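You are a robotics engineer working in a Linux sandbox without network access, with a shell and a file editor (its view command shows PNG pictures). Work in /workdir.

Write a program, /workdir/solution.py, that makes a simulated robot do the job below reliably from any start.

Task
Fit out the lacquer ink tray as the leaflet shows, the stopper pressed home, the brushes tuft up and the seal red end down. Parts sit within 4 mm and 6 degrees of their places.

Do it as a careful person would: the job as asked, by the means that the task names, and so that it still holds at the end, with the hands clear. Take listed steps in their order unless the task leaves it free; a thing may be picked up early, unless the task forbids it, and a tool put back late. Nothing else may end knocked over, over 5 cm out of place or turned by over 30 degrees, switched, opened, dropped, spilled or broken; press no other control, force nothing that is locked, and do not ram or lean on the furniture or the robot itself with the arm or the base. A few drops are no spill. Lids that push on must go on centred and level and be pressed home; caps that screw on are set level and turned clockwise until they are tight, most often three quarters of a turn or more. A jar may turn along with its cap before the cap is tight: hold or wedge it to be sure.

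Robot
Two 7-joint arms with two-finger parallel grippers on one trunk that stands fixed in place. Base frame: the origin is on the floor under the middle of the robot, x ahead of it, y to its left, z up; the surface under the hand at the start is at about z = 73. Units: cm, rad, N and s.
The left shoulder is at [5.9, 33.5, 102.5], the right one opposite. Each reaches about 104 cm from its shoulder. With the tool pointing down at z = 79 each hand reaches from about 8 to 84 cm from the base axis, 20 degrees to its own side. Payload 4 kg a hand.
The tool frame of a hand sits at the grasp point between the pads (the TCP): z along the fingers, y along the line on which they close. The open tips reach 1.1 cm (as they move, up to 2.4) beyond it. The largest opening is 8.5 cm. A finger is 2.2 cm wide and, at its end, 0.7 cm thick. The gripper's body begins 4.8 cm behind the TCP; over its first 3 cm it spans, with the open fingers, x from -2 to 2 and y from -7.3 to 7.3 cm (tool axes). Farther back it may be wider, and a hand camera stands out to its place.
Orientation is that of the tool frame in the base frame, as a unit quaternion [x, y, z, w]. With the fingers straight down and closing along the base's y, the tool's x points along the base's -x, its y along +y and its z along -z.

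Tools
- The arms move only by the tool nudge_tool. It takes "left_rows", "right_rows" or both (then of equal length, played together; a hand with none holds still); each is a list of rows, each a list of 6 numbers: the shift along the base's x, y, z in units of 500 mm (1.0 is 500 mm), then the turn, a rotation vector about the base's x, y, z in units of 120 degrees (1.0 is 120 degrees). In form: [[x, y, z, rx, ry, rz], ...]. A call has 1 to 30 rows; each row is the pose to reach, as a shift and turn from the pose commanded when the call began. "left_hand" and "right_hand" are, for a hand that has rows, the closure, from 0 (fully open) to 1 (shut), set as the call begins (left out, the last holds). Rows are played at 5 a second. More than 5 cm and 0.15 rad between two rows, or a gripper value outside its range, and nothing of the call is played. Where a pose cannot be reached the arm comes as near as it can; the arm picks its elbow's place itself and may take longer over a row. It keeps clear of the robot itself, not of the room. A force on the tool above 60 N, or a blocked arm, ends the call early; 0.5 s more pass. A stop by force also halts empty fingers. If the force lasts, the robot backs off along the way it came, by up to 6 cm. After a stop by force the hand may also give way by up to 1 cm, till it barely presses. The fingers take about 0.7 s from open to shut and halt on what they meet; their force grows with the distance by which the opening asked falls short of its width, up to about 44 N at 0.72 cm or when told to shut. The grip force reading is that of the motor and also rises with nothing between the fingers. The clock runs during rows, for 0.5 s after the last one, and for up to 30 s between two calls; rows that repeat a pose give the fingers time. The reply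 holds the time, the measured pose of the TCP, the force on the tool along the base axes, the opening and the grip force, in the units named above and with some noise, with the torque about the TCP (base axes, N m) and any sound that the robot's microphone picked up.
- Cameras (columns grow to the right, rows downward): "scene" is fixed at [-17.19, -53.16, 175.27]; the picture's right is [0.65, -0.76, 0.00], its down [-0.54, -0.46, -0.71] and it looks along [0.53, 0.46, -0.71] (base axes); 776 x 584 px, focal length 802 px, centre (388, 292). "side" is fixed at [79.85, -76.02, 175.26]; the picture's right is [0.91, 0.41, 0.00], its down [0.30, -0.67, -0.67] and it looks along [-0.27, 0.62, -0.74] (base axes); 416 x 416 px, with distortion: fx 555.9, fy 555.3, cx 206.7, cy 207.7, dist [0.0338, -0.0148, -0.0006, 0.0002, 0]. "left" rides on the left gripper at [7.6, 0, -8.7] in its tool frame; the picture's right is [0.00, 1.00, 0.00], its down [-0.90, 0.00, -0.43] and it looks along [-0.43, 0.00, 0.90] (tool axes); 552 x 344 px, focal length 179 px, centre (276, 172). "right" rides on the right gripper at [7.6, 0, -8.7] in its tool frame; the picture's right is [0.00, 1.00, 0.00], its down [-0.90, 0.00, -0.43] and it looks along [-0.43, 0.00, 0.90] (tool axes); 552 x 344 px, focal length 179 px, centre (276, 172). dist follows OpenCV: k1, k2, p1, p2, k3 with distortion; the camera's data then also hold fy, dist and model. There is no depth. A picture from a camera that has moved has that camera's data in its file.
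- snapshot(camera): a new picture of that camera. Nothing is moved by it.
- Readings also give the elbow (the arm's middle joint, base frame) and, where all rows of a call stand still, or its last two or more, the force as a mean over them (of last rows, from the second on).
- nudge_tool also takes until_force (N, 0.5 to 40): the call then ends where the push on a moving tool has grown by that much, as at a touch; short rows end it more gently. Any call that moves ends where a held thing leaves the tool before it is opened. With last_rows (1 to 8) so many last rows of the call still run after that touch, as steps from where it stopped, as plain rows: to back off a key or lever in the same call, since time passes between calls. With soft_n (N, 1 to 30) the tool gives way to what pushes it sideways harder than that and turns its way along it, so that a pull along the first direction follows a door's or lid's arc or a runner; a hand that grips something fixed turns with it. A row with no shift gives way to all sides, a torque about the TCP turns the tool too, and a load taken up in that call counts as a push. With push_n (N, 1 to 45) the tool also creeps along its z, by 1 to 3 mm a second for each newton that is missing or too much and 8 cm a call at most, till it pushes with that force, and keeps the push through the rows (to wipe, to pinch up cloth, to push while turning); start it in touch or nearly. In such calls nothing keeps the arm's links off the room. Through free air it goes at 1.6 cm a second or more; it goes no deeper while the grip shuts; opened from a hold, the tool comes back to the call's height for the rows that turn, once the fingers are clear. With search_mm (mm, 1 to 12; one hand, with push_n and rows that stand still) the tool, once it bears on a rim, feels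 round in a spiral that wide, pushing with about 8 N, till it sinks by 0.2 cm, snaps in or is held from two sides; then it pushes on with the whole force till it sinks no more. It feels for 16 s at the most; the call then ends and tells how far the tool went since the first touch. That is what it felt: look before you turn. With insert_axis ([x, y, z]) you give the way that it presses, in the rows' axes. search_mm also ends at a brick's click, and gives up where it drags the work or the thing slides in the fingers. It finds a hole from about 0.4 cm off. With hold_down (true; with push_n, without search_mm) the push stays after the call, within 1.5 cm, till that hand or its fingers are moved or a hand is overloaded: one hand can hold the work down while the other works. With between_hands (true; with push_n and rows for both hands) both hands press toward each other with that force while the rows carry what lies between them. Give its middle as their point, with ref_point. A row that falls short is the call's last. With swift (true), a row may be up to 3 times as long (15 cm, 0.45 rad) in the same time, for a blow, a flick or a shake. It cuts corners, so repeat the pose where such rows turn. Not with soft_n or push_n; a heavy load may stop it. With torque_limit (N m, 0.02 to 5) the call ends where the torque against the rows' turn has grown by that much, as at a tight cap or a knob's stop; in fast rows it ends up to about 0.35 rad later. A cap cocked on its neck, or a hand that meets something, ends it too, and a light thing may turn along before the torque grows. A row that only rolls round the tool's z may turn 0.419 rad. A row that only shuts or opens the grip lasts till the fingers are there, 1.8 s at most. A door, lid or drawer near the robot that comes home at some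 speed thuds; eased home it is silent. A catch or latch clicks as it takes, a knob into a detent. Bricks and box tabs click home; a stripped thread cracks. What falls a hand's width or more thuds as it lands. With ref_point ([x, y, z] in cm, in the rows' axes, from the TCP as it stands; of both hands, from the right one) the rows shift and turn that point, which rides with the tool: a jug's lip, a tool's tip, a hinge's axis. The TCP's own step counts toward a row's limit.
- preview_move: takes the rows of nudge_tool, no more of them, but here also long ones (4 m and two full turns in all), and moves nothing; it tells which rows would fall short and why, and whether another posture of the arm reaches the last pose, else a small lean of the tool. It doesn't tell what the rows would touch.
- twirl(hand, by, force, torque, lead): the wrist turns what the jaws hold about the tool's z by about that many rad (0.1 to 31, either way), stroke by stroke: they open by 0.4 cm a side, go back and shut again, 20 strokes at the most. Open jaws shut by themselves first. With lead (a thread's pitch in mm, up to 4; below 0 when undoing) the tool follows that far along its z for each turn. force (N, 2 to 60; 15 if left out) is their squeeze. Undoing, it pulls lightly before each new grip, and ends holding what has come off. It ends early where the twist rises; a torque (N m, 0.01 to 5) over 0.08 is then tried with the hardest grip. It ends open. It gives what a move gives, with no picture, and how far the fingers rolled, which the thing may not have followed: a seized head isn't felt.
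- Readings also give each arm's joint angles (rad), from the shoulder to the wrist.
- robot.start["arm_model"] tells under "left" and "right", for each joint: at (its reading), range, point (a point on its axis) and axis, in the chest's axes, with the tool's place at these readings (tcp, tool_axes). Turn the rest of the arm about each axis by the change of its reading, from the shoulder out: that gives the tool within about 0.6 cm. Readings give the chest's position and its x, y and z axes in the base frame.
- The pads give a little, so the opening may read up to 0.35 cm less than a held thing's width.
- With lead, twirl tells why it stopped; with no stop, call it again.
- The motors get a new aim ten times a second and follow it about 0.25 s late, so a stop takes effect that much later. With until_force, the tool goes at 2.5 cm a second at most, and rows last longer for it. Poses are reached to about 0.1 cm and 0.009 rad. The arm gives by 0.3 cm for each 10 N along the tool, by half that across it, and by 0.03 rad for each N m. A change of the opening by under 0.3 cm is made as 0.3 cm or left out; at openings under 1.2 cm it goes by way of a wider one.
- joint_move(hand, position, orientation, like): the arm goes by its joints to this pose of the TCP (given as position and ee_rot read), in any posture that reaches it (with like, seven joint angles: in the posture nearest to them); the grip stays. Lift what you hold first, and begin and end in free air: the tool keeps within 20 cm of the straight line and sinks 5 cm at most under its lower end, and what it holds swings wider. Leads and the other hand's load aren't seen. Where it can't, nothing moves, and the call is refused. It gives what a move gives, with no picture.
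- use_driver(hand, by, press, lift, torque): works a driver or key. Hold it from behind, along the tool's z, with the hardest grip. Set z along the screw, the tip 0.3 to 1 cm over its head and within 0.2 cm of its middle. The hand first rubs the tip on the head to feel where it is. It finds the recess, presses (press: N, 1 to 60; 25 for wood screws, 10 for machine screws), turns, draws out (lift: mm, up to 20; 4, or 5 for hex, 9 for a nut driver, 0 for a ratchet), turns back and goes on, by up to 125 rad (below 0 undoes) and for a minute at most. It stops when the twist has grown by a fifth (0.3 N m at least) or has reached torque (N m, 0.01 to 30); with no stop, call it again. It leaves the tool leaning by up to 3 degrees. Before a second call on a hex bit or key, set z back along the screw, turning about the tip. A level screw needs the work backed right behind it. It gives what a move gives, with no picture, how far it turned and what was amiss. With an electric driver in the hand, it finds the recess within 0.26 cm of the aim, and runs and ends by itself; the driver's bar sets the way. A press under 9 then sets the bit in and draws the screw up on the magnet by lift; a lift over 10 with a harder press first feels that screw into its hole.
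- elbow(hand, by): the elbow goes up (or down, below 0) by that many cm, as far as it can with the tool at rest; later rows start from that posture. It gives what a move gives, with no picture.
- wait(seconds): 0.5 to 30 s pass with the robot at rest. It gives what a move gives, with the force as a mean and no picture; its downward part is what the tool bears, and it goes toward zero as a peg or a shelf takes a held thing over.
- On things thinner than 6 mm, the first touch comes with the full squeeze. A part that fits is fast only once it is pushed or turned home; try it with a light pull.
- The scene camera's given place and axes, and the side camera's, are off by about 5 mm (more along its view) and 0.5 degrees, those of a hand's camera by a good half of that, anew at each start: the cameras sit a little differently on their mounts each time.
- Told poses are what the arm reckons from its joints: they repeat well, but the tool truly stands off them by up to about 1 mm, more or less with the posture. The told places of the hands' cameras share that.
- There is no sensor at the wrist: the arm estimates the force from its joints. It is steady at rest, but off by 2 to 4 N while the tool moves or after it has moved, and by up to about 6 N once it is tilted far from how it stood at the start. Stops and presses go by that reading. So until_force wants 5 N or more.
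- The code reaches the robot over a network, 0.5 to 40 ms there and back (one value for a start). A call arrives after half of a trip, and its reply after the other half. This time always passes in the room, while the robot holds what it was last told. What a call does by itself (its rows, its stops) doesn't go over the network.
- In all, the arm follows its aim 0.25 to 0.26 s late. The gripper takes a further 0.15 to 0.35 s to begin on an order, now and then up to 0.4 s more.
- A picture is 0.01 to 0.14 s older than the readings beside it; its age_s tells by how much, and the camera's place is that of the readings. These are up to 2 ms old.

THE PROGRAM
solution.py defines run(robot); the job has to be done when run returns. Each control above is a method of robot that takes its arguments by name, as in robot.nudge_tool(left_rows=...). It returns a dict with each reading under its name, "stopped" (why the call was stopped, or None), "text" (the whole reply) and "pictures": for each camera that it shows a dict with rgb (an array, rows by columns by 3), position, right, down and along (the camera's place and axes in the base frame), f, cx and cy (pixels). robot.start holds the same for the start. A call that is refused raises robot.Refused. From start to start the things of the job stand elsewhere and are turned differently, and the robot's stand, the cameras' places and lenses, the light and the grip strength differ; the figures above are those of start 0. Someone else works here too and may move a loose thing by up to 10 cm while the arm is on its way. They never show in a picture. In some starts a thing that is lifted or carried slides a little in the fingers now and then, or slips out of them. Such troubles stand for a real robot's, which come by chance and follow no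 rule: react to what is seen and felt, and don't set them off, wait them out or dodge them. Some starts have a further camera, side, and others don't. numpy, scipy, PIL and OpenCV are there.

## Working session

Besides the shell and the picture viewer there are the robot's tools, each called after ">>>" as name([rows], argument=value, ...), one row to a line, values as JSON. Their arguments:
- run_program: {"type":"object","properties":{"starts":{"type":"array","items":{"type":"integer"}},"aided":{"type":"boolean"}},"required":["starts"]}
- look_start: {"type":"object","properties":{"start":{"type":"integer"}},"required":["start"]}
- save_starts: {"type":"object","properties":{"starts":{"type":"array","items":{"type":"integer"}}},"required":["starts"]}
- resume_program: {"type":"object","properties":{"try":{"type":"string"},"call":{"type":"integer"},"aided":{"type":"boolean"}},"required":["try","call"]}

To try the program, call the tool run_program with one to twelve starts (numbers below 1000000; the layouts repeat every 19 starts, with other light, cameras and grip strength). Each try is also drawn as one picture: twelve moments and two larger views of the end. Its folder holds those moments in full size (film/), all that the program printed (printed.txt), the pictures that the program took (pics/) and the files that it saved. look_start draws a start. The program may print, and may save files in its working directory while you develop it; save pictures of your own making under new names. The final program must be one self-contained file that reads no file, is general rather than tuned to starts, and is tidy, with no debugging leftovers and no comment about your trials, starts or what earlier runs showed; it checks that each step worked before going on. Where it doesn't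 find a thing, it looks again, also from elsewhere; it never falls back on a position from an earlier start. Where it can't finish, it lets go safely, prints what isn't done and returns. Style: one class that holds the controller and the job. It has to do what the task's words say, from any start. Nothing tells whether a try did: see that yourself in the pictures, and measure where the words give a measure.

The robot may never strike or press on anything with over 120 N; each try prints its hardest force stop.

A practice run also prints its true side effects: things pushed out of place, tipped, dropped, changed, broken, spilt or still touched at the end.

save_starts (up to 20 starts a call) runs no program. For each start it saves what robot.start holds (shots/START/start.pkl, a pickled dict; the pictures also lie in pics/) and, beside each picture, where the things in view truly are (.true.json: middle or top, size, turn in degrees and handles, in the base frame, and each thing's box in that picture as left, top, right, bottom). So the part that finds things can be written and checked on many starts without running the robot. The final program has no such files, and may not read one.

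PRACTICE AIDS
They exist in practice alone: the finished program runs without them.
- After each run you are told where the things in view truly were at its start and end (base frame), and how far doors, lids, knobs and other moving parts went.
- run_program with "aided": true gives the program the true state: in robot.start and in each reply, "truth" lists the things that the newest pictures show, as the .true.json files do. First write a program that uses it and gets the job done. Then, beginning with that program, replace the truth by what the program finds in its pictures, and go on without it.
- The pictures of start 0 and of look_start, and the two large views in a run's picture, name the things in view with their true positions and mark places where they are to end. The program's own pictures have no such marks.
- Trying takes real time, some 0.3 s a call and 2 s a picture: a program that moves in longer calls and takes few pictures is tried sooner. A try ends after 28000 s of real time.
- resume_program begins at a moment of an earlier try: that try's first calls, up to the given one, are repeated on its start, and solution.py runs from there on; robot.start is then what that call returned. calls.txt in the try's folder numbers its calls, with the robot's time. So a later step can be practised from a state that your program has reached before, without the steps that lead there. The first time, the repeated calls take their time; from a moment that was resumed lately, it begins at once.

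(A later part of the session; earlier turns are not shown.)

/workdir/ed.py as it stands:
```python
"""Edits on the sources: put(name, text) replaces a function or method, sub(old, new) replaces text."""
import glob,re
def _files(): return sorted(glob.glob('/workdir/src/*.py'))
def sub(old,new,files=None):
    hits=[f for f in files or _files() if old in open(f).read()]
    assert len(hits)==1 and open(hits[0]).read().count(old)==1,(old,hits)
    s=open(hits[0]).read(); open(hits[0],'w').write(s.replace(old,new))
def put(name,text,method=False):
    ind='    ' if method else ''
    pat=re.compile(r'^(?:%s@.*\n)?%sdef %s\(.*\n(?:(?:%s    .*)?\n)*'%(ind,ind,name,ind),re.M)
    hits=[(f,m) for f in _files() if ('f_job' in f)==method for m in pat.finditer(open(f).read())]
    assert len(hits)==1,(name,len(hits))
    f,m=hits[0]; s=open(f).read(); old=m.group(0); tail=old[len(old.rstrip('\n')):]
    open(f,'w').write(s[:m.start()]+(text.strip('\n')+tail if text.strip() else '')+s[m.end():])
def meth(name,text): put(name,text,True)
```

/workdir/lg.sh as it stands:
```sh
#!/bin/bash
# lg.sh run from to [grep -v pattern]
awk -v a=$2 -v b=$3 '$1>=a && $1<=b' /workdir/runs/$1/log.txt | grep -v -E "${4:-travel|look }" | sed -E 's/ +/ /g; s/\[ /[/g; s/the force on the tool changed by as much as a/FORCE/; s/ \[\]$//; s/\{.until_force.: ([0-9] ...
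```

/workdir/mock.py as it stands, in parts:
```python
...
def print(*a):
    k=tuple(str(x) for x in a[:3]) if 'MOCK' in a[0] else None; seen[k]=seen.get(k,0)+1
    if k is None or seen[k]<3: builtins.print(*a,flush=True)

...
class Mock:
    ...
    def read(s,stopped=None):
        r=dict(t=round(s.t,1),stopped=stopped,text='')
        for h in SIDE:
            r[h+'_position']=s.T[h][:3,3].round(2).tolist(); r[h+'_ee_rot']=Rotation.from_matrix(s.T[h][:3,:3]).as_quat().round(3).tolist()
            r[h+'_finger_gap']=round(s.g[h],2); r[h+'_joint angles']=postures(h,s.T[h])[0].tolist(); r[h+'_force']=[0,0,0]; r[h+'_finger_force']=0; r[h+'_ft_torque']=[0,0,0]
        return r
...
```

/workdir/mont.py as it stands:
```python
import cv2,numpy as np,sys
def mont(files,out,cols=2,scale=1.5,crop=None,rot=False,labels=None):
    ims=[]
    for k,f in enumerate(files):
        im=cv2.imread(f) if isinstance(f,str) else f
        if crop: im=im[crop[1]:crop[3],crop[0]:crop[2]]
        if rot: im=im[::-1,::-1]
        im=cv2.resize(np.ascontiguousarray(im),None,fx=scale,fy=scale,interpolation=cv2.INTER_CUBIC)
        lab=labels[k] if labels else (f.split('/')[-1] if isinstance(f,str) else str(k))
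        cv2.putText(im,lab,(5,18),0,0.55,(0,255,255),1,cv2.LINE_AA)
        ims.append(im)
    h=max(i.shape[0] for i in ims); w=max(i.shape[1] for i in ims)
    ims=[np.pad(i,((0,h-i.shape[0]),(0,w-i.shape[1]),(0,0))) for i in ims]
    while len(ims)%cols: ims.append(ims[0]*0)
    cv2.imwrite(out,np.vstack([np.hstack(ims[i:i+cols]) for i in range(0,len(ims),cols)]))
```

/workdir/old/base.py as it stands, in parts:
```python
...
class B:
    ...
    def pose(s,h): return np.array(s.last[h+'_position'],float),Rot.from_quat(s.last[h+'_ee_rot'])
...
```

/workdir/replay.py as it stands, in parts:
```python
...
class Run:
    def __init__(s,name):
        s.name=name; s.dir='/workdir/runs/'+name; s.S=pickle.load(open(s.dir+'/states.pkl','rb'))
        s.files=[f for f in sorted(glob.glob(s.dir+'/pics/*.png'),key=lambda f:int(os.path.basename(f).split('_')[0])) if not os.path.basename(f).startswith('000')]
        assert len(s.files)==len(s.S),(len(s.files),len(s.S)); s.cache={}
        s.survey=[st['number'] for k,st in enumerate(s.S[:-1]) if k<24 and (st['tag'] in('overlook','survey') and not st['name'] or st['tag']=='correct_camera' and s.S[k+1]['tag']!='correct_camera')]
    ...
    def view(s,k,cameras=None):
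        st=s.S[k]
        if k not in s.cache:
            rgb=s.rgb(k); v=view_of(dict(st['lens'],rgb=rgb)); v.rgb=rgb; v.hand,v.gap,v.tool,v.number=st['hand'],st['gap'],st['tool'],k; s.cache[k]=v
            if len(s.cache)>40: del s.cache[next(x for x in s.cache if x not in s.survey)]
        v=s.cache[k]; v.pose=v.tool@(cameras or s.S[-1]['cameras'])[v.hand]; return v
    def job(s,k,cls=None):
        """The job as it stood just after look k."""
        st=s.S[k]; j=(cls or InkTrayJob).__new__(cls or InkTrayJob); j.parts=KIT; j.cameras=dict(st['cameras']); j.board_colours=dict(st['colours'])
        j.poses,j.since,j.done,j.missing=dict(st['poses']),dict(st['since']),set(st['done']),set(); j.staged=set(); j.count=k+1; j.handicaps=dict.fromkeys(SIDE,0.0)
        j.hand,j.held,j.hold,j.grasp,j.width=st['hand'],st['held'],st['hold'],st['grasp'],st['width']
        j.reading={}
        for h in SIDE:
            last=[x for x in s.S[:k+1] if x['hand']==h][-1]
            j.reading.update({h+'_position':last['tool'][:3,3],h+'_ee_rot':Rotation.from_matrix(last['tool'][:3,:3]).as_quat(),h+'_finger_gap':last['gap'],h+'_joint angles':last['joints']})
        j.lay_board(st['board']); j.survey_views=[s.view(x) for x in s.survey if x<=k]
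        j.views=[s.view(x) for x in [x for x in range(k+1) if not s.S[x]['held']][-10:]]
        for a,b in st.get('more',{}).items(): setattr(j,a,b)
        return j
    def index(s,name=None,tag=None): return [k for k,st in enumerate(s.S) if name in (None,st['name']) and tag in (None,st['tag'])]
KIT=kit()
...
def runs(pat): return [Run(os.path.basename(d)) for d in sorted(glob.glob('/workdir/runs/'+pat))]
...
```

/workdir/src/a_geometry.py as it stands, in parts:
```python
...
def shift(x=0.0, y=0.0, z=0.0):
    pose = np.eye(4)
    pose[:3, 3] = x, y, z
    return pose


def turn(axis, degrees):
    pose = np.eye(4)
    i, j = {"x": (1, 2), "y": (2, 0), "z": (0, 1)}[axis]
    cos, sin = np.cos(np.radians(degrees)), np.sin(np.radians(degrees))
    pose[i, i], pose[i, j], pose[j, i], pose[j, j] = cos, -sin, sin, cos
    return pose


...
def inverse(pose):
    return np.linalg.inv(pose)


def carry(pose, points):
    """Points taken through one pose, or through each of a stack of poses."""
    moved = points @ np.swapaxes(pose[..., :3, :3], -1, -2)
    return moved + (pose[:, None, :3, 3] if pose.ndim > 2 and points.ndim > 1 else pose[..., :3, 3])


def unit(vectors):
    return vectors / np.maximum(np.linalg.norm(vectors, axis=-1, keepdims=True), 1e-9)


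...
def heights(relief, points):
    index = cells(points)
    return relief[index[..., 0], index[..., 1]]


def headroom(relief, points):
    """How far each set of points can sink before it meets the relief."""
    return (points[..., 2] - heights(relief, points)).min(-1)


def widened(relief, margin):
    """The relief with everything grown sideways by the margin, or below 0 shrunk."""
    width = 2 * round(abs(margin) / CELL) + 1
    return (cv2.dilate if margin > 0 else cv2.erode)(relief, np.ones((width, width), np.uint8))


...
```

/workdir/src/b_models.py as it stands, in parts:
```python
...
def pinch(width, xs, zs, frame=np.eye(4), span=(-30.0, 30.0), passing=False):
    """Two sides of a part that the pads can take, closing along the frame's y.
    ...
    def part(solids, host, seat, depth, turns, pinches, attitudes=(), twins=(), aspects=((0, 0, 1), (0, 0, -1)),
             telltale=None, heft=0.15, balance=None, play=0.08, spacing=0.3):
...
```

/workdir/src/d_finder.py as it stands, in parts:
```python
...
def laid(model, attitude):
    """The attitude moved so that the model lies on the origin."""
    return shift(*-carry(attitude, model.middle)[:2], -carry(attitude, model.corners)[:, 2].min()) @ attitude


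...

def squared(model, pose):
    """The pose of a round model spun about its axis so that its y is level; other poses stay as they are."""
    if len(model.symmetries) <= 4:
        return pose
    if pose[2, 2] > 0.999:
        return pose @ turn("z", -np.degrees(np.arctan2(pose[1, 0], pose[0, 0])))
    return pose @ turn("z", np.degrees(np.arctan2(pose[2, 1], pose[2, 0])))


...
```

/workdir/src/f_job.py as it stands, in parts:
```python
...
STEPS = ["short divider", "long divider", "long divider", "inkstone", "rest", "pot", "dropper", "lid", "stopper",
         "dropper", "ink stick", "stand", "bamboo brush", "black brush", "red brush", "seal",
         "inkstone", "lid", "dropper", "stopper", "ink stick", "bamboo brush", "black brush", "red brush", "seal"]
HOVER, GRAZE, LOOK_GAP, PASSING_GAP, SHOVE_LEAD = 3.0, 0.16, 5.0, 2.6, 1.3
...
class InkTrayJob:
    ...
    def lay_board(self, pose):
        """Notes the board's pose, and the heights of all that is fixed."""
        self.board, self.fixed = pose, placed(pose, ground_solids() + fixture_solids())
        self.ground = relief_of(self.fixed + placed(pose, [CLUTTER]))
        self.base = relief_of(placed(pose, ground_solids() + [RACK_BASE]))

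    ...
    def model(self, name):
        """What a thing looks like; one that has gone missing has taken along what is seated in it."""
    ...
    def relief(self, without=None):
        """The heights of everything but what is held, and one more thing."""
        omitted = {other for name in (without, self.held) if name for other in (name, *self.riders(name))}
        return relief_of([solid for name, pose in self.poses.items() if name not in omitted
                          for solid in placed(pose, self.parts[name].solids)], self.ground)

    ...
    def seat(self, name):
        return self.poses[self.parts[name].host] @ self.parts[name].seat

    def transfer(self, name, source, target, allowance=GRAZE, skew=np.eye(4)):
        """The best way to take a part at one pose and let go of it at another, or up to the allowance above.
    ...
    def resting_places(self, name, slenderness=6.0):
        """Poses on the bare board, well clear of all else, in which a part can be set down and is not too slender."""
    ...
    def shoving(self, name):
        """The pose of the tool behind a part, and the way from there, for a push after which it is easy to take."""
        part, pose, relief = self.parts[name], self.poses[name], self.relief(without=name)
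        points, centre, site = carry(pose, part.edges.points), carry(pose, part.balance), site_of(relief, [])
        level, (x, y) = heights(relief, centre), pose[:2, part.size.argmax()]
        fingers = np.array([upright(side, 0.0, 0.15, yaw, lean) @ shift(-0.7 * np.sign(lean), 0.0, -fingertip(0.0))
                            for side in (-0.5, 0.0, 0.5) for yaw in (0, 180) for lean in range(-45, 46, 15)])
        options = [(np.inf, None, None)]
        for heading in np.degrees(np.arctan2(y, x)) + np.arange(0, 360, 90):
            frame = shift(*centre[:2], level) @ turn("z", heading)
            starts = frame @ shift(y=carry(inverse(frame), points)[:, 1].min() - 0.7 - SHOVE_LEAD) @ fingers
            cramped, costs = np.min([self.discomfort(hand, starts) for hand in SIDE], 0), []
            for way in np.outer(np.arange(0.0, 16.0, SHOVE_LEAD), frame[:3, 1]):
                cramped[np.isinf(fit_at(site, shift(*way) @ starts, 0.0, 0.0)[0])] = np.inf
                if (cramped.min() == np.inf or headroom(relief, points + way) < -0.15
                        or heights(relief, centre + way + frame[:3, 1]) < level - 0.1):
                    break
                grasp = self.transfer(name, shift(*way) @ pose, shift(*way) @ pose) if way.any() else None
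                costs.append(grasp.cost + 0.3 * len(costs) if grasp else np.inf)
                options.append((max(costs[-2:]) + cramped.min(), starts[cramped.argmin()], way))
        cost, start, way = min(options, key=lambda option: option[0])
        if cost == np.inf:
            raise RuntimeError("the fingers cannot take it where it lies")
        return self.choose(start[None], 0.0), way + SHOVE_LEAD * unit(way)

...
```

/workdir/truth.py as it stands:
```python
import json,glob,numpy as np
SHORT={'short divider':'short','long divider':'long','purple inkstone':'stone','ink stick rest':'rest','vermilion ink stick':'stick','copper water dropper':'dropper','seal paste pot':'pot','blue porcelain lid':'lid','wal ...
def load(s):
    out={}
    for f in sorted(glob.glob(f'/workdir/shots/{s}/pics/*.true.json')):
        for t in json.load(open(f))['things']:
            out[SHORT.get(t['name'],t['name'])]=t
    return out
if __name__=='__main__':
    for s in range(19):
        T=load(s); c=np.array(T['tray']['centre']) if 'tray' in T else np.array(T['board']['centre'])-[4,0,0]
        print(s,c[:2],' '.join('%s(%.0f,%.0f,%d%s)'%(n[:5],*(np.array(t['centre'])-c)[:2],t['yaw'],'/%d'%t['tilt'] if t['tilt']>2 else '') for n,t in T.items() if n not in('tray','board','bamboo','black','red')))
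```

```bash
cd /workdir && W=170 ./lg.sh 025_start119 320 425 "travel|look |text|trim"; echo; W=170 ./lg.sh 025_start122 925 1160 "look |text|trim|seat \[|load|nudge"
```

```text
 321 track stopper True [0.59 0.58 0.59 0.58 0.58] err [0.03 -0.06 0.01] yaw 0.0 tilt 94.0/94
 321 resolve stopper True err [0.03 -0.06 0.01] yaw 0.0 tilt 94.0/94
 329 track stopper True [0.6 0.59 0.59 0.59 0.59] err [0.03 -0.07 0.02] yaw 0.0 tilt 94.0/94
 329 resolve stopper True err [0.03 -0.07 0.02] yaw 0.0 tilt 94.0/94
 329 take stopper right cost 3.0 lean 4 gap 3.1 grasp [2. 0. 0.45] [-1. 0. -0.] err [0.03 -0.07 0.02] yaw 0.0 tilt 94.0/94
 333 nudge r u8 [70.01 2.4 76.62] F [-1.4, 0.4, 0.1] gap 3.13 0.0
 336 held 1.49 43.7 [-0.5, -0.2, 0.0]
 336 !! set down stopper
 339 nudge r {} [59.96 -11.52 81.59] F [-1.3, 1.2, 0.7] gap 0.0 31.7 the held thing left the tool; the commanded p
 339 !! FAIL stopper it slipped from the fingers
 340 === attempt stopper
 340 !! search stopper 0
 344 find stopper 2 q 0.00 m 0 err [-15.49 -3.17 -0.01] yaw 0.0 tilt 180.0/177
 413 find stopper 10 q 0.56 m 13 err [-0.07 -0.04 -0.01] yaw 0.0 tilt 180.0/177
 423 track stopper True [0.32 0.37 0.34 0.37 0.37] err [-0.06 -0.05 -0.02] yaw 0.0 tilt 180.0/177
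 423 resolve stopper True err [-0.06 -0.05 -0.02] yaw 0.0 tilt 180.0/177
 423 !! shove stopper
 423 !! FAIL stopper the fingers cannot take it where it lies

 928 travel r [74.51 -2.18 80.18] [0.34 0. -0.94] miss [0.01 -0.03 -0.01] [4. -10. 1.] q [0.17 1.28 -1.03 0.88 1.29 1.18 2.14] [0.65 0.91 2.33] c 0.0
 928 seated lid True [0.88 0.84] misfit 0.36 err [0.01 -0.05 0.12] yaw 0.0 tilt 0.2/0
 928 === attempt dropper
 933 travel r [67.05 -9.31 84.95] [0.09 -0.33 -0.94] miss [-0.09 0.02 0.02] [0. 3. 3.] q [0.29 1.21 -0.89 0.73 1.12 1.63 0.98] [0.68 1.48 1.11] c 0.0
 933 seated dropper False [0.83 0.83] misfit 0.59 err [0.07 0.05 0.08] yaw 1.1 tilt 0.1/0
 933 !! unseated dropper
 935 travel r [66.17 -5.94 81.78] [0.09 -0.33 -0.94] miss [0.06 -0.01 -0.02] [3. 3. 1.] q [0.36 1.26 -0.87 0.7 1.11 1.61 0.94] [0.67 1.47 1.06] c 0.0
 935 track dropper True [0.88 0.88 0.88 0.88 0.88] err [0.08 -0.03 0.07] yaw 0.3 tilt 0.0/0
 935 resolve dropper False err [0.08 -0.03 0.07] yaw 0.3 tilt 0.0/0
 940 travel r [67.05 -9. 88.94] [0. 0. -1.] miss [-0.03 0.02 -0.02] [-0. -3. 4.] q [0.1 1.14 -1. 0.77 0.87 1.54 0.58] [0.34 1.4 0.78] c 0.0
 940 track dropper True [0.8 0.85 0.84 0.85 0.85] err [0.08 -0.02 0.07] yaw -0.5 tilt 0.0/0
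 940 resolve dropper False err [-0.01 0.08 0.07] yaw -104.5 tilt 0.0/0
 940 !! twin wrong dropper False 104
 950 travel r [66.2 -6.54 92.19] [-0.09 0.33 -0.94] miss [-0.05 0.06 0.06] [0. 2. -1.] q [-0.01 1.07 -0.86 0.79 0.39 1.4 -1.83] [-0.01 1.37 -1.65] c 0.0
 950 track dropper True [0.75 0.75 0.75 0.75 0.75] err [-0.02 0.08 0.08] yaw -104.3 tilt 0.0/0
 950 resolve dropper False err [0.1 0.14 0.08] yaw 145.7 tilt 0.0/0
 950 !! twin wrong dropper False 146
 950 !! no sweep dropper 
 950 from [66.25 -6.6 92.13] [-0.09 0.33 -0.94] [-0.007, 1.072, -0.859, 0.791, 0.391, 1.401, -1.829] to [67.05 -8.53 82.81] [-0.04 -0.26 -0.97]
 966 joint r {} [48.67 -32.91 108.06] F [-2.4, -0.5, 1.7] gap 4.97 0.0
 966 !! no sweep dropper 
 966 from [48.67 -32.91 108.06] [-0.04 -0.26 -0.97] [-0.279, 0.412, -0.709, 1.363, 0.485, 1.607, 0.974] to [67.05 -8.53 82.81] [-0.04 -0.26 -0.97]
 966 !! FAIL dropper the arm does not get there
 967 === attempt dropper
 970 travel r [50. -46. 100.] [0. 0. -1.] miss [-0.02 0.01 0.08] [2. -1. -3.] q [-0.82 0.53 -0.85 1.49 0.41 1.3 2.03] [0.31 1.27 2.11] c 0.0
 979 travel l [67.1 -9.2 84.95] [0.09 -0.33 -0.94] miss [-0. -0.01 -0.03] [-0. -4. 2.] q [0.77 1.14 0.85 0.83 -1.09 1.28 -1.93] [0.11 1.03 -2.4 ] c 0.0
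 979 track dropper True [0.77 0.79 0.8 0.79 0.79] err [0.11 0.09 0.06] yaw 146.3 tilt 0.0/0
 979 resolve dropper False err [-0.02 0.04 0.06] yaw -107.7 tilt 0.0/0
 979 !! twin wrong dropper False 108
 983 travel l [66.91 -10.05 83.43] [-0. -0.64 -0.77] miss [0.01 -0.02 0.06] [-4. 4. -3.] q [0.59 1.13 0.59 0.99 -1.33 1.22 -1.35] [-0.4 0.87 -1.69] c 0.0
 983 track dropper True [0.78 0.77 0.78 0.77 0.77] err [-0.02 0.06 0.08] yaw -108.6 tilt 0.0/0
 983 resolve dropper False err [-0.02 0.06 0.08] yaw -108.6 tilt 0.0/0
 983 !! twin wrong dropper False 108
 988 travel l [50. 46. 100.] [0. 0. -1.] miss [0.02 -0.02 -0.03] [4. -0. 2.] q [0.43 0.61 1.22 1.54 -0.58 1.41 -1.26] [0.31 1.27 -2.08] c 0.0
 997 travel r [66.18 -6.56 92.2 ] [-0.09 0.33 -0.94] miss [0.04 -0.01 0.02] [2. 0. 1.] q [0.21 0.95 -0.13 0.81 -0.25 1.39 -1.55] [-0.01 1.37 -1.65] c 0.0
 997 track dropper True [0.71 0.73 0.74 0.73 0.73] err [-0.09 0.05 0.09] yaw -108.6 tilt 0.0/0
 997 resolve dropper False err [0.06 0.07 0.09] yaw 119.4 tilt 0.0/0
 997 !! twin wrong dropper False 120
 1008 travel r [67.24 -8.59 82.72] [-0. 0. -1.] miss [-0.02 0.09 0.04] [-3. -3. -1.] q [0.26 1.07 -0.34 0.85 0.31 1.26 0.42] [0.36 1.27 0.39] c 0.0
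 1008 track dropper True [0.76 0.72 0.74 0.72 0.72] err [0.08 0.07 0.08] yaw 119.4 tilt 0.0/0
 1008 resolve dropper False err [0.07 0.07 0.08] yaw 121.4 tilt 0.0/0
 1008 !! twin wrong dropper False 122
 1008 take dropper right cost 8.2 lean 0 gap 3.16 grasp [0.55 0.23 5.18] [0. 0. -1.] err [0.07 0.07 0.08] yaw 121.4 tilt 0.0/0
 1016 held 1.55 44.4 [-2.4, -0.1, -0.5]
 1016 !! set down dropper
 1024 travel r [60.21 -29.03 81.06] [0. -0. -1.] miss [-0.04 -0.01 0.06] [-3. -0. -0.] q [-0.29 0.91 -0.66 1.45 0.62 0.99 2.22] [0.44 0.93 2.35] c 0.0
 1030 === attempt dropper
 1038 travel r [53.42 -27.26 78.13] [-0.33 0.09 -0.94] miss [0.01 -0.02 0.1 ] [2. 2. 1.] q [0.08 0.93 0.05 1.35 -0.15 1.2 -0.22] [0.23 1.22 -0.52] c 0.0
 1038 track dropper True [0.72 0.76 0.76 0.76 0.76] err [-0.14 0.07 0.05] yaw 122.2 tilt 0.0/0
 1038 resolve dropper True err [-0. 0.03 0.05] yaw 0.2 tilt 0.0/0
 1047 travel r [60.36 -29.13 82.18] [0.26 -0.04 -0.97] miss [0.03 -0.02 0.07] [1. 6. 4.] q [-0.27 0.76 -0.59 1.75 0.87 0.64 2.15] [0.78 0.61 2.22] c 0.0
 1047 track dropper True [0.78 0.78 0.78 0.78 0.78] err [0. 0.02 0.06] yaw 0.1 tilt 0.0/0
 1047 resolve dropper True err [0. 0.02 0.06] yaw 0.1 tilt 0.0/0
 1047 take dropper right cost 5.6 lean 15 gap 3.16 grasp [-0.34 0.14 5.28] [0.24 -0.1 -0.97] err [0. 0.02 0.06] yaw 0.1 tilt 0.0/0
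 1054 held 1.48 43.7 [-1.9, -1.7, -0.4]
 1054 !! no sweep dropper held 
 1054 from [60.38 -29.15 80.77] [0.25 -0.05 -0.97] [-0.253, 0.782, -0.574, 1.744, 0.883, 0.625, 2.133] to [66.97 -8.47 83.77] [-0.1 -0.24 -0.97]
 1063 joint r {} [46.95 -32.35 108.11] F [0.0, 0.1, 1.1] gap 1.48 43.5
 1063 !! no sweep dropper held 
 1063 from [46.95 -32.35 108.11] [-0.1 -0.24 -0.97] [-0.3, 0.419, -0.744, 1.361, 0.457, 1.656, 0.745] to [66.97 -8.47 83.77] [-0.1 -0.24 -0.97]
 1063 !! FAIL dropper the arm does not get there
 1064 !! set down dropper
 1067 travel r [60.82 -28.82 81.27] [-0.1 -0.24 -0.97] miss [-0.01 -0.01 0.02] [-1. 2. 2.] q [-0.09 0.98 -0.59 1.25 0.71 1.28 0.56] [0.59 1.23 0.63] c 0.0
 1073 === attempt dropper
 1076 travel r [56.93 -35.78 78.25] [-0.17 -0.3 -0.94] miss [0.04 -0. 0.07] [-2. -0. 1.] q [-0.15 0.98 -0.51 1.38 0.73 1.22 0.46] [0.67 1.19 0.5 ] c 0.0
 1076 track dropper True [0.68 0.74 0.74 0.74 0.74] err [-0. 0.05 0.03] yaw 0.6 tilt 0.0/0
 1076 resolve dropper True err [0. 0.05 0.03] yaw 2.6 tilt 0.0/0
 1079 travel r [60.92 -28.73 82.17] [-0.09 -0.24 -0.97] miss [-0.11 -0.07 -0.02] [-3. 1. 4.] q [-0.07 0.97 -0.58 1.24 0.7 1.29 0.61] [0.59 1.24 0.67] c 0.0
 1079 track dropper True [0.73 0.77 0.77 0.77 0.77] err [0. 0.04 0.04] yaw 2.4 tilt 0.0/0
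 1079 resolve dropper True err [0. 0.04 0.04] yaw 2.4 tilt 0.0/0
 1079 take dropper right cost 8.4 lean 15 gap 3.16 grasp [-0.34 0.14 5.28] [0.24 -0.1 -0.97] err [0. 0.04 0.04] yaw 2.4 tilt 0.0/0
 1085 held 1.48 43.8 [-1.6, -0.7, -0.5]
 1085 !! no sweep dropper held 
 1085 from [60.83 -28.71 80.66] [-0.09 -0.25 -0.97] [-0.077, 0.988, -0.581, 1.262, 0.726, 1.265, 0.583] to [66.98 -8.44 83.66] [-0.1 -0.24 -0.96]
 1089 joint r {} [46.86 -32.52 108.17] F [-0.6, 0.2, 0.3] gap 1.48 44.3
 1089 !! no sweep dropper held 
 1089 from [46.86 -32.52 108.17] [-0.1 -0.24 -0.96] [-0.288, 0.414, -0.723, 1.361, 0.454, 1.658, 0.754] to [66.98 -8.44 83.66] [-0.1 -0.24 -0.96]
 1089 !! FAIL dropper the arm does not get there
 1090 !! set down dropper
 1093 travel r [60.83 -28.79 81.16] [-0.1 -0.24 -0.96] miss [-0.07 -0.03 0.06] [2. 2. 1.] q [-0.06 0.98 -0.55 1.24 0.68 1.27 0.57] [0.59 1.23 0.63] c 0.0
 1099 === attempt dropper
 1104 travel r [67.94 -31.08 78.05] [0.33 -0.09 -0.94] miss [0.01 0.05 0.07] [5. 3. 2.] q [-0.34 1. -0.77 1.57 1.25 0.77 1.87] [0.94 0.57 2.05] c 0.0
 1104 track dropper True [0.7 0.74 0.74 0.74 0.74] err [-0. 0.01 0.05] yaw 1.5 tilt 0.0/0
 1104 resolve dropper True err [-0. 0.01 0.05] yaw 1.5 tilt 0.0/0
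 1110 travel r [60.56 -28.67 82.19] [0.1 -0.24 -0.97] miss [-0.06 -0.01 -0.01] [-1. 0. -4.] q [-0.14 0.88 -0.66 1.5 0.89 1.07 1.12] [0.75 0.98 1.21] c 0.0
 1110 track dropper True [0.72 0.75 0.74 0.75 0.75] err [0. 0.01 0.06] yaw 1.5 tilt 0.0/0
 1110 resolve dropper True err [0. 0.01 0.06] yaw 1.5 tilt 0.0/0
 1110 take dropper right cost 11.4 lean 15 gap 3.16 grasp [-0.34 -0.14 5.28] [0.24 0.1 -0.97] err [0. 0.01 0.06] yaw 1.5 tilt 0.0/0
 1116 held 1.48 43.5 [-2.1, -0.6, -1.5]
 1123 travel r [66.7 -8.4 83.69] [0.1 -0.24 -0.97] miss [0.06 0.03 0.06] [1. -0. 6.] q [0.29 1.12 -0.65 0.85 0.84 1.42 1.13] [0.62 1.35 1.22] c 0.0
 1127 sunk to [0.02 0.02 0.08]
 1130 seated dropper True [0.84 0.83] misfit 0.10 err [0.05 -0.05 0.04] yaw 0.6 tilt 0.1/0
 1130 === attempt stopper
 1132 travel r [66.59 -7.71 82.46] [0.17 -0.62 -0.77] miss [0.05 -0.01 -0.01] [-2. -3. 6.] q [0.6 1.33 -0.39 0.49 0.98 1.72 1.03] [0.8 1.67 1.06] c 0.1
 1132 seated stopper True [0.54 0.55] misfit 0.47 err [-0.02 0.1 0.02] yaw 0.0 tilt 0.0/0
 1132 === attempt ink stick
 1141 travel r [55.7 4.93 79.55] [-0.09 0.33 -0.94] miss [-0.03 0.02 0.02] [0. 2. -1.] q [0.3 0.98 -0.36 1.25 -0.05 0.85 -1.77] [0.01 0.85 -1.82] c 0.0
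 1141 seated ink stick True [0.67 0.58] misfit 0.17 err [0.01 -0.03 -0.01] yaw -0.0 tilt 0.1/0
 1141 === attempt bamboo brush
 1146 travel r [67.11 -8.62 92.37] [0. 0.34 -0.94] miss [0.05 -0.06 0. ] [2. -3. -2.] q [0.1 0.9 -0.29 0.94 -0.11 1.23 -1.82] [0. 1.22 -1.88] c 0.0
 1146 seated bamboo brush True [0.27 0.26] misfit 0.21 err [0.02 -0.12 0.1 ] yaw 0.0 tilt 0.1/0
 1146 === attempt black brush
 1148 travel r [63.01 -8.29 90.35] [0. 0.34 -0.94] miss [0.04 0.01 0.08] [1. 3. 8.] q [0.08 0.82 -0.33 1.19 -0.11 1.05 -1.83] [0.01 1.06 -1.89] c 0.0
 1148 seated black brush True [0.35 0.35] misfit 0.25 err [0.03 0.03 0.05] yaw 0.0 tilt 0.1/0
 1148 === attempt red brush
 1151 travel r [58.94 -7.6 88.3 ] [0. 0.34 -0.94] miss [-0.02 0.06 -0.08] [1. 2. -3.] q [0.08 0.76 -0.34 1.38 -0.13 0.92 -1.82] [0.01 0.92 -1.92] c 0.0
 1151 seated red brush True [0.49 0.5 ] misfit 0.15 err [-0.03 -0.09 0.11] yaw 0.0 tilt 0.2/0
 1151 === attempt seal
 1154 travel r [53.14 -8.96 86.01] [-0.09 0.33 -0.94] miss [-0.01 0.03 0.03] [-5. -9. 1.] q [0.01 0.76 -0.43 1.52 -0.08 0.89 -1.59] [-0.01 0.88 -1.65] c 0.0
 1154 seated seal True [0.81 0.8 ] misfit 0.23 err [0.07 0.04 0.01] yaw -0.1 tilt 0.1/0
 1158 travel r [50. -46. 100.] [0. 0. -1.] miss [0.06 0.07 0.06] [-4. -0. -4.] q [-0.35 0.4 -0.08 1.51 0.03 1.24 -1.82] [0.31 1.27 -2.08] c 0.0
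```

```bash
cd /workdir && W=150 ./lg.sh 025_start119 850 1060 "travel|look |text|trim|seat \[|nudge" | head -70; cat > t_tmp.py <<'EOF'
from dev import *
S=pickle.load(open('runs/025_start122/states.pkl','rb'))
for s in S:
    if s['name'] in('dropper','stopper') and not s['held'] and 350<s['t']<945 and 'dropper' in s['done']+[s['name']]: print(round(s['t']),s['name'],s['truth']['dropper']['centre'],s['truth']['dropper']['yaw'],s['truth']['tray']['centre'],s['poses']['dropper'][:3,3]-s['poses']['tray'][:3,3])
EOF
./py t_tmp.py
```

```text
 855 held 1.59 43.3 [-3.1, 0.5, -1.0]
 857 !! FAIL seal it slipped from the fingers
 858 === attempt seal
 858 !! search seal 0
 872 find seal 2 q 0.75 m 54 err [-0.07 -0.09 -0.01] yaw 0.3 tilt 0.0/0
 885 track seal True [0.81 0.82 0.81 0.82 0.82] err [-0.04 -0.1 -0.04] yaw 0.3 tilt 0.0/0
 885 resolve seal True err [-0.04 -0.1 -0.04] yaw 0.3 tilt 0.0/0
 893 track seal True [0.83 0.83 0.83 0.83 0.83] err [-0.04 -0.09 -0.04] yaw 0.2 tilt 0.0/0
 893 resolve seal True err [-0.04 -0.09 -0.04] yaw 0.2 tilt 0.0/0
 893 take seal right cost 1.7 lean 30 gap 3.2 grasp [1.78 0. 5.86] [-0.5 0. -0.87] err [-0.04 -0.09 -0.04] yaw 0.2 tilt 0.0/0
 899 held 1.59 44.3 [-2.4, 1.5, 0.1]
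 905 load [] [-1.25 0.01 2.14] [-0.01 0. 0.01] err [-0.06 0.45 -0.46] yaw 0.9 tilt 0.3/1
 905 !! slid seal [-1.25 0.01 2.14] 0.0
 906 load [] [-0.04 0.02 -0.03] [-0.03 -0. 0.03] err [-0.03 0.53 -0.43] yaw 1.6 tilt 0.1/2
 910 sunk to [-0.01 0.02 2.24]
 911 load [] [-0.01 -0. -0.01] [-0. -0. 0.] err [-0.02 0.54 0.06] yaw 1.6 tilt 0.1/2
 916 sunk to [-0. -0.05 2.7 ]
 918 load [] [-0.08 0. -0.06] [-0.01 -0. 0.01] err [-0.02 0.67 0.1 ] yaw 1.0 tilt 0.1/2
 920 sunk to [-0.02 0.15 2.71]
 922 load [] [-0.01 0. -0.01] [-0. -0. 0.] err [-0. 0.68 0.05] yaw 1.5 tilt 0.1/3
 927 sunk to [0.03 -0.09 2.7 ]
 928 load [] [-0.01 0. -0.01] [-0. -0. 0.01] err [-0.02 0.72 0.11] yaw 1.0 tilt 0.1/4
 932 sunk to [0.03 0.06 2.7 ]
 934 load [] [-0.06 -0. -0.05] [-0.01 0. 0.02] err [-0.01 0.9 0.09] yaw 1.9 tilt 0.3/5
 937 sunk to [-0.05 0.04 2.74]
 938 load [] [-0.03 -0.01 -0.02] [0.01 0. -0. ] err [-0.04 1.04 -0.03] yaw 1.9 tilt 0.2/6
 945 sunk to [-0.03 0.31 2.67]
 946 load [] [0.09 0. 0.07] [-0.02 0. 0.03] err [-0.05 0.85 0.08] yaw 1.3 tilt 0.2/6
 949 sunk to [0.02 -0.16 2.74]
 950 load [] [0.02 0. 0.01] [-0.01 0. 0.02] err [-0. 0.89 -0.02] yaw 1.7 tilt 0.2/7
 954 sunk to [-0.04 0.37 2.65]
 955 load [] [0.04 0. 0.03] [-0. -0. 0.] err [0.04 0.88 0.04] yaw 1.4 tilt 0.2/8
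 959 sunk to [-0.04 -0.3 2.73]
 961 load [] [-0.01 -0.01 -0. ] [0.01 0. -0.01] err [0.02 1.01 0.02] yaw 0.9 tilt 0.2/9
 964 sunk to [0.01 0.43 2.65]
 965 load [] [-0.03 0.01 -0.02] [-0.01 -0. 0.01] err [-0.02 1.13 0.04] yaw 1.5 tilt 0.2/10
 969 sunk to [-0. -0.35 2.74]
 970 !! probes seal 12
 970 !! FAIL seal it does not go in
 972 !! set down seal
 976 load [] [-0.03 -0. -0.02] [0. 0. -0.] err [-0.01 1.15 -0.01] yaw 0.8 tilt 0.3/12
 982 === attempt seal
 982 !! search tray 0
 996 find tray 2 q 0.72 m 1224 err [0.03 -0.04 -0.09] yaw 0.4 tilt 0.2/0
 1036 track tray True [0.74 0.74 0.74 0.74 0.74] err [0.02 -0.04 -0.06] yaw 0.1 tilt 0.1/0
 1036 resolve tray True err [0.02 -0.04 -0.06] yaw 0.1 tilt 0.1/0
 1036 !! search stand 0
 1052 find stand 3 q 0.70 m 325 err [0.02 -0.02 -0.02] yaw 0.1 tilt 0.1/0
355 dropper [58.0, 7.5, 75.6] -146.0 [61.0, -8.0, 74.9] [-3.02 15.53 -0.04]
376 dropper [66.8, -8.9, 76.2] -89.0 [61.0, -8.0, 74.9] [ 5.82 -0.84  0.58]
493 stopper [66.8, -8.9, 76.2] -89.0 [61.0, -8.0, 74.9] [ 5.78 -0.86  0.55]
511 stopper [66.8, -8.9, 76.2] -89.0 [61.0, -8.0, 74.9] [ 5.78 -0.86  0.55]
532 stopper [66.8, -8.9, 76.2] -89.0 [61.0, -8.0, 74.9] [ 5.78 -0.86  0.55]
537 stopper [66.8, -8.9, 76.2] -89.0 [61.0, -8.0, 74.9] [ 5.78 -0.86  0.55]
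548 stopper [66.8, -8.9, 76.2] -89.0 [61.0, -8.0, 74.9] [ 5.78 -0.86  0.55]
556 stopper [66.8, -8.9, 76.2] -89.0 [61.0, -8.0, 74.9] [ 5.78 -0.86  0.55]
564 stopper [66.8, -8.9, 76.2] -89.0 [61.0, -8.0, 74.9] [ 5.78 -0.86  0.55]
569 stopper [66.8, -8.9, 76.2] -89.0 [61.0, -8.0, 74.9] [ 5.78 -0.86  0.55]
579 stopper [66.8, -8.9, 76.2] -89.0 [61.0, -8.0, 74.9] [ 5.78 -0.86  0.55]
585 stopper [66.8, -8.9, 76.2] -89.0 [61.0, -8.0, 74.9] [ 5.78 -0.86  0.55]
609 stopper [67.0, -9.1, 76.2] -88.0 [61.0, -8.0, 74.9] [ 5.96 -0.85  0.55]
640 stopper [66.9, -9.1, 76.2] -88.0 [61.1, -8.0, 74.9] [ 6.03 -0.91  0.55]
644 dropper [66.9, -9.1, 76.2] -88.0 [61.1, -8.0, 74.9] [ 6.02 -0.97  0.55]
933 dropper [66.9, -9.1, 76.2] -88.0 [61.1, -8.0, 74.9] [ 5.87 -0.99  0.63]
935 dropper [66.9, -9.1, 76.2] -88.0 [61.1, -8.0, 74.9] [ 5.87 -1.01  0.63]
940 dropper [66.9, -9.1, 76.2] -88.0 [61.1, -8.0, 74.9] [ 5.88 -1.09  0.62]
```

```bash
cd /workdir && python - <<'EOF'
s=open('replay.py').read()
s=s.replace("assert len(s.files)==len(s.S),(len(s.files),len(s.S)); s.cache={}","s.blind=len(s.files)!=len(s.S); s.cache={}")
s=s.replace("j.lay_board(st['board']); j.survey_views=[s.view(x) for x in s.survey if x<=k]\n        j.views=[s.view(x) for x in [x for x in range(k+1) if not s.S[x]['held']][-10:]]",
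"j.lay_board(st['board']); j.survey_views=[s.view(x) for x in s.survey if x<=k and not s.blind]\n        j.views=[s.view(x) for x in [x for x in range(k+1) if not s.S[x]['held'] and not s.blind][-10:]]")
open('replay.py','w').write(s)
EOF
cat > t_tmp.py <<'EOF'
from replay import *
import resource
r=Run('025_start119'); n='stopper'; part=KIT[n]
k=[k for k in r.index(n) if r.S[k]['t']>425][0]; j=r.job(k); p=j.poses[n]
print('rss',resource.getrusage(0).ru_maxrss//1024)
q=inverse(j.poses['tray'])@p; print(carry(q,part.middle),q[:3,2])
rel=j.relief(without=n)
P=j.resting_places(n); print(len(P),[tuple(x[2,:3].round(1)) for x in P[::8]],carry(inverse(j.board),P[0][:3,3]))
print('self',j.transfer(n,p,p))
for x in P: 
    a=j.transfer(n,p,x); b=j.transfer(n,x,j.seat(n),part.allowance)
    print(x[2,:3].round(1),a and round(a.cost,1),b and round(b.cost,1),end=' | ')
print('rss',resource.getrusage(0).ru_maxrss//1024)
EOF
./py t_tmp.py
```

```text
rss 149
[10.07  6.85  1.18] [-0.  0. -1.]
24 [(np.float64(1.0), np.float64(0.0), np.float64(-0.1)), (np.float64(0.0), np.float64(0.0), np.float64(1.0)), (np.float64(0.0), np.float64(0.0), np.float64(-1.0))] [23.89 -1.71  0.83]
self None
[ 1.   0.  -0.1] None 5.3 | [ 1.   0.  -0.1] None 8.7 | [ 1.   0.  -0.1] None 3.6 | [ 1.   0.  -0.1] None 3.6 | [ 1.   0.  -0.1] None None | [ 1.   0.  -0.1] None None | [ 1.   0.  -0.1] None 8.0 | [ 1.   0.  -0.1] None 5.9 | [0. 0. 1.] None 1.3 | [0. 0. 1.] None 1.3 | [0. 0. 1.] None 1.3 | [0. 0. 1.] None 1.3 | [0. 0. 1.] None 1.3 | [0. 0. 1.] None 1.3 | [0. 0. 1.] None 1.3 | [0. 0. 1.] None 1.3 | [ 0.  0. -1.] None None | [ 0.  0. -1.] None None | [ 0.  0. -1.] None None | [ 0.  0. -1.] None None | [ 0.  0. -1.] None None | [ 0.  0. -1.] None None | [ 0.  0. -1.] None None | [ 0.  0. -1.] None None | rss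 174
```

```bash
cd /workdir && cat > t_slips.py <<'EOF'
import glob,re,os
for f in sorted(glob.glob('runs/0[12]*/log.txt')):
    L=open(f).read().split('\n'); name=f.split('/')[1]
    if name<'014': continue
    out=[]; took=None; n=0
    for i,l in enumerate(L):
        w=l.split()
        if len(w)>1 and w[1]=='take': took=i; n+=1
        if 'slipped from' in l and took is not None:
            t0=[x for x in L[took:i] if x.split()[1]=='held']; t0=int(t0[0].split()[0]) if t0 else None
            seat=any(x.split()[1] in('seat','load') for x in L[took:i])
            out.append('%s %s%s'%(l.split('FAIL ')[1].split(' it ')[0], int(w[0])-t0 if t0 else 'lift','*'*seat))
    if out: print(name,n,'; '.join(out))
EOF
python t_slips.py
```

```text
014_start33 20 long divider 4; stopper 5
015_start27 17 short divider lift; lid 1
015_start40 16 stopper 4; stopper 3
015_start41 17 inkstone 1; stopper lift
016_start37 18 stopper lift
016_start40 15 stopper 6
016_start53 16 long divider 3
018_start53 16 ink stick lift
019_start57 16 long divider 2
019_start61 17 ink stick 2
019_start73 17 lid 2; stopper 3
019_start74 17 pot lift
019_start75 17 pot 1; lid 3
020_start73 15 red brush 5
020_start74 16 seal 6
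021_start101 16 pot 2
021_start102 20 red brush 2
021_start104 16 inkstone 3; pot lift
022_start109 21 rest 2; stopper 3
024_start110 25 dropper 2
024_start113 27 seal 2; seal 1
025_start117 17 short divider 2
025_start119 16 stopper 3; seal 2
025_start121 8 inkstone lift; rest 2
025_start122 25 long divider lift; dropper 6; lid lift; stopper 2
025_start124 17 inkstone 2; lid 3; ink stick lift
```

```bash
cd /workdir && cat > t_wall.py <<'EOF'
from replay import *
rs=runs('025_start11[68]')+runs('025_start120')
def simulate(j,n):
    out=''
    for step in range(6):
        plan=j.plan(n)
        if not plan:
            j.use=lambda h:None
            try: start,way=j.shoving(n)
            except RuntimeError: return out+'X'
            out+='h'; j.poses[n]=shift(*way-SHOVE_LEAD*unit(way))@j.poses[n]; continue
        if plan.pinch.passing: return out+'P'
        if np.linalg.norm((plan.target-j.seat(n))[:3,3])<1.5: return out+'d'
        out+='s'; j.poses[n]=plan.target; j.staged.add(n)
    return out+'L'
def dropped(j,n,rng,inside):
    part=KIT[n]; rel=j.relief(without=n); pts=np.vstack([part.edges.points,part.faces.points])
    atts=[a@t for a in part.attitudes for t in (np.eye(4),*(part.twins if len(part.twins)<5 else []))]
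    atts=[a for a in atts if abs(a[2,:3])@part.size<6*part.size.min()]
    if "divider" in n: atts=[a for a in atts if abs(a[2,2])<.5]
    if n=='stopper': atts=atts[:1]*4+atts[2:]
    while True:
        ia=rng.integers(len(atts)); xy=rng.uniform(-9,9,2) if inside else np.array([rng.uniform(-26,26),rng.uniform(-10,18)])
        if not inside and abs(xy).max()<9.5: continue
        c=carry(j.board,np.r_[xy,0]); z=heights(rel,c)
        p=shift(*c[:2],z)@turn('z',rng.uniform(0,360))@laid(part,atts[ia])
        if headroom(rel,carry(p,pts))<-0.03 or headroom(widened(rel,-.3),carry(p,pts))>.05 and not inside or z>j.board[2,3]+3.05 or not inside and z>j.board[2,3]+.05: continue
        if rng.random()<.75:
            d=carry(turn('z',rng.uniform(0,360)),np.array([.05,0,0]))
            for _ in range(200):
                q=shift(*d)@p
                if headroom(rel,carry(q,pts))<-0.03 or heights(rel,carry(q,part.middle)+20*d)<z-.15: break
                p=q
            else: continue
            if headroom(rel,carry(q,pts))>=-0.03: continue
        if heights(widened(rel,-.3),carry(p,part.middle))<z-.15: continue
        return shift(*rng.normal(0,.04,2),rng.normal(0,.02))@p,ia
if __name__=='__main__':
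  rng=np.random.default_rng(int(sys.argv[4]) if len(sys.argv)>4 else 0); inside=int(sys.argv[3])
  for n in [n for n in dict.fromkeys(STEPS) if any(a in n for a in sys.argv[1].split(','))]:
    res=[]; t0=time.time()
    for trial in range(int(sys.argv[2])):
        r=rs[trial%len(rs)]; j=r.job(r.index(n,'peek')[0]); p,ia=dropped(j,n,rng,inside); j.poses[n]=p
        out=simulate(j,n); res.append(out)
        if out[-1] in 'XL': q=inverse(j.board)@p; print('  ',trial,out,carry(q,KIT[n].middle).round(1),q[:3,2].round(1),flush=True)
    print(n,inside,' '.join(res),'%.0fs'%(time.time()-t0),flush=True)
EOF
(./py t_wall.py stopper 40 0 > o1.txt 2>&1 & ./py t_wall.py stopper 30 1 > o2.txt 2>&1; wait); cat o1.txt o2.txt
```

```text
stopper 0 sd d sd sd sd d sd sd ssd sd sd sd sd d d d sd sd sd sd sd sd sd d sd ssd d sd sd sd sd d sd sd sd d sd sd sd sd 146s
   10 X [ 6.8 -7.4  1.3] [-1.   0.3 -0.1]
   14 X [ 5.9 -6.8  1.3] [-0.9  0.3 -0.1]
   26 X [5.4 6.8 1.3] [ 0.5 -0.9 -0.1]
   29 X [ 7.8 -6.2  1.3] [-0.1  1.  -0.1]
stopper 1 sd sd sd sd sd d ssd d sd sd X sd sd sd X sd sd sd ssd d sd sd sd d sd sd X sd sd X 198s
```

```bash
cd /workdir && cat > e1.py <<'EOF'
from ed import *
put('squared','''
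def squared(model, pose):
    """A round model spun about its axis so that its y is level or, if it stands, along the base's y."""
    if len(model.symmetries) <= 4:
        return pose
    row = pose[0 if abs(pose[2, 2]) > 0.995 else 2]
    return pose @ turn("z", np.degrees(np.arctan2(row[1], row[0])))
''')
sub('''        level, (x, y) = heights(relief, centre), pose[:2, part.size.argmax()]
''','''        level, narrowed = heights(relief, centre), widened(relief, -0.1)
        x, y = (pose[:2, part.size.argmax()] if part.size.max() > 6.0 else self.board[:2, 0])
''')
sub('''                            for side in (-0.5, 0.0, 0.5) for yaw in (0, 180) for lean in range(-45, 46, 15)])''',
    '''                            for side in (-0.8, -0.4, 0.0, 0.4, 0.8) for yaw in (0, 180) for lean in range(-45, 46, 15)])''')
sub('headroom(relief, points + way) < -0.15','headroom(narrowed, points + way) < -0.15')
sub('''        x, y = (pose[:2, part.size.argmax()] if part.size.max() > 6.0 else self.board[:2, 0])''','''        x, y = pose[:2, part.size.argmax()] if part.size.max() > 6.0 else self.board[:2, 0]''')
EOF
./py e1.py; cat > t_tmp.py <<'EOF'
from t_wall import *
r=Run('025_start119'); n='stopper'; part=KIT[n]
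for k in [k for k in r.index(n) if 425<r.S[k]['t']<560][::3]:
    j=r.job(k); p=j.poses[n]; print(carry(inverse(j.poses['tray'])@p,part.middle),end=' ')
    j.use=lambda h:None
    try: print(j.shoving(n)[1],end=' ')
    except RuntimeError: print('noshove',end=' ')
    print(simulate(j,n),flush=True)
EOF
(./py t_tmp.py > o1.txt 2>&1 & ./py t_wall.py stopper 30 1 > o2.txt 2>&1; wait); cat o1.txt o2.txt
```

```text
[10.07  6.85  1.18] noshove X
[10.12  6.89  1.18] noshove X
   10 X [ 6.8 -7.4  1.3] [-1.   0.3 -0.1]
   14 X [ 5.9 -6.8  1.3] [-0.9  0.3 -0.1]
   26 X [5.4 6.8 1.3] [ 0.5 -0.9 -0.1]
   29 X [ 7.8 -6.2  1.3] [-0.1  1.  -0.1]
stopper 1 sd sd sd sd sd d ssd d sd sd X sd sd sd X sd sd sd ssd d sd sd sd d sd sd X sd sd X 198s
```

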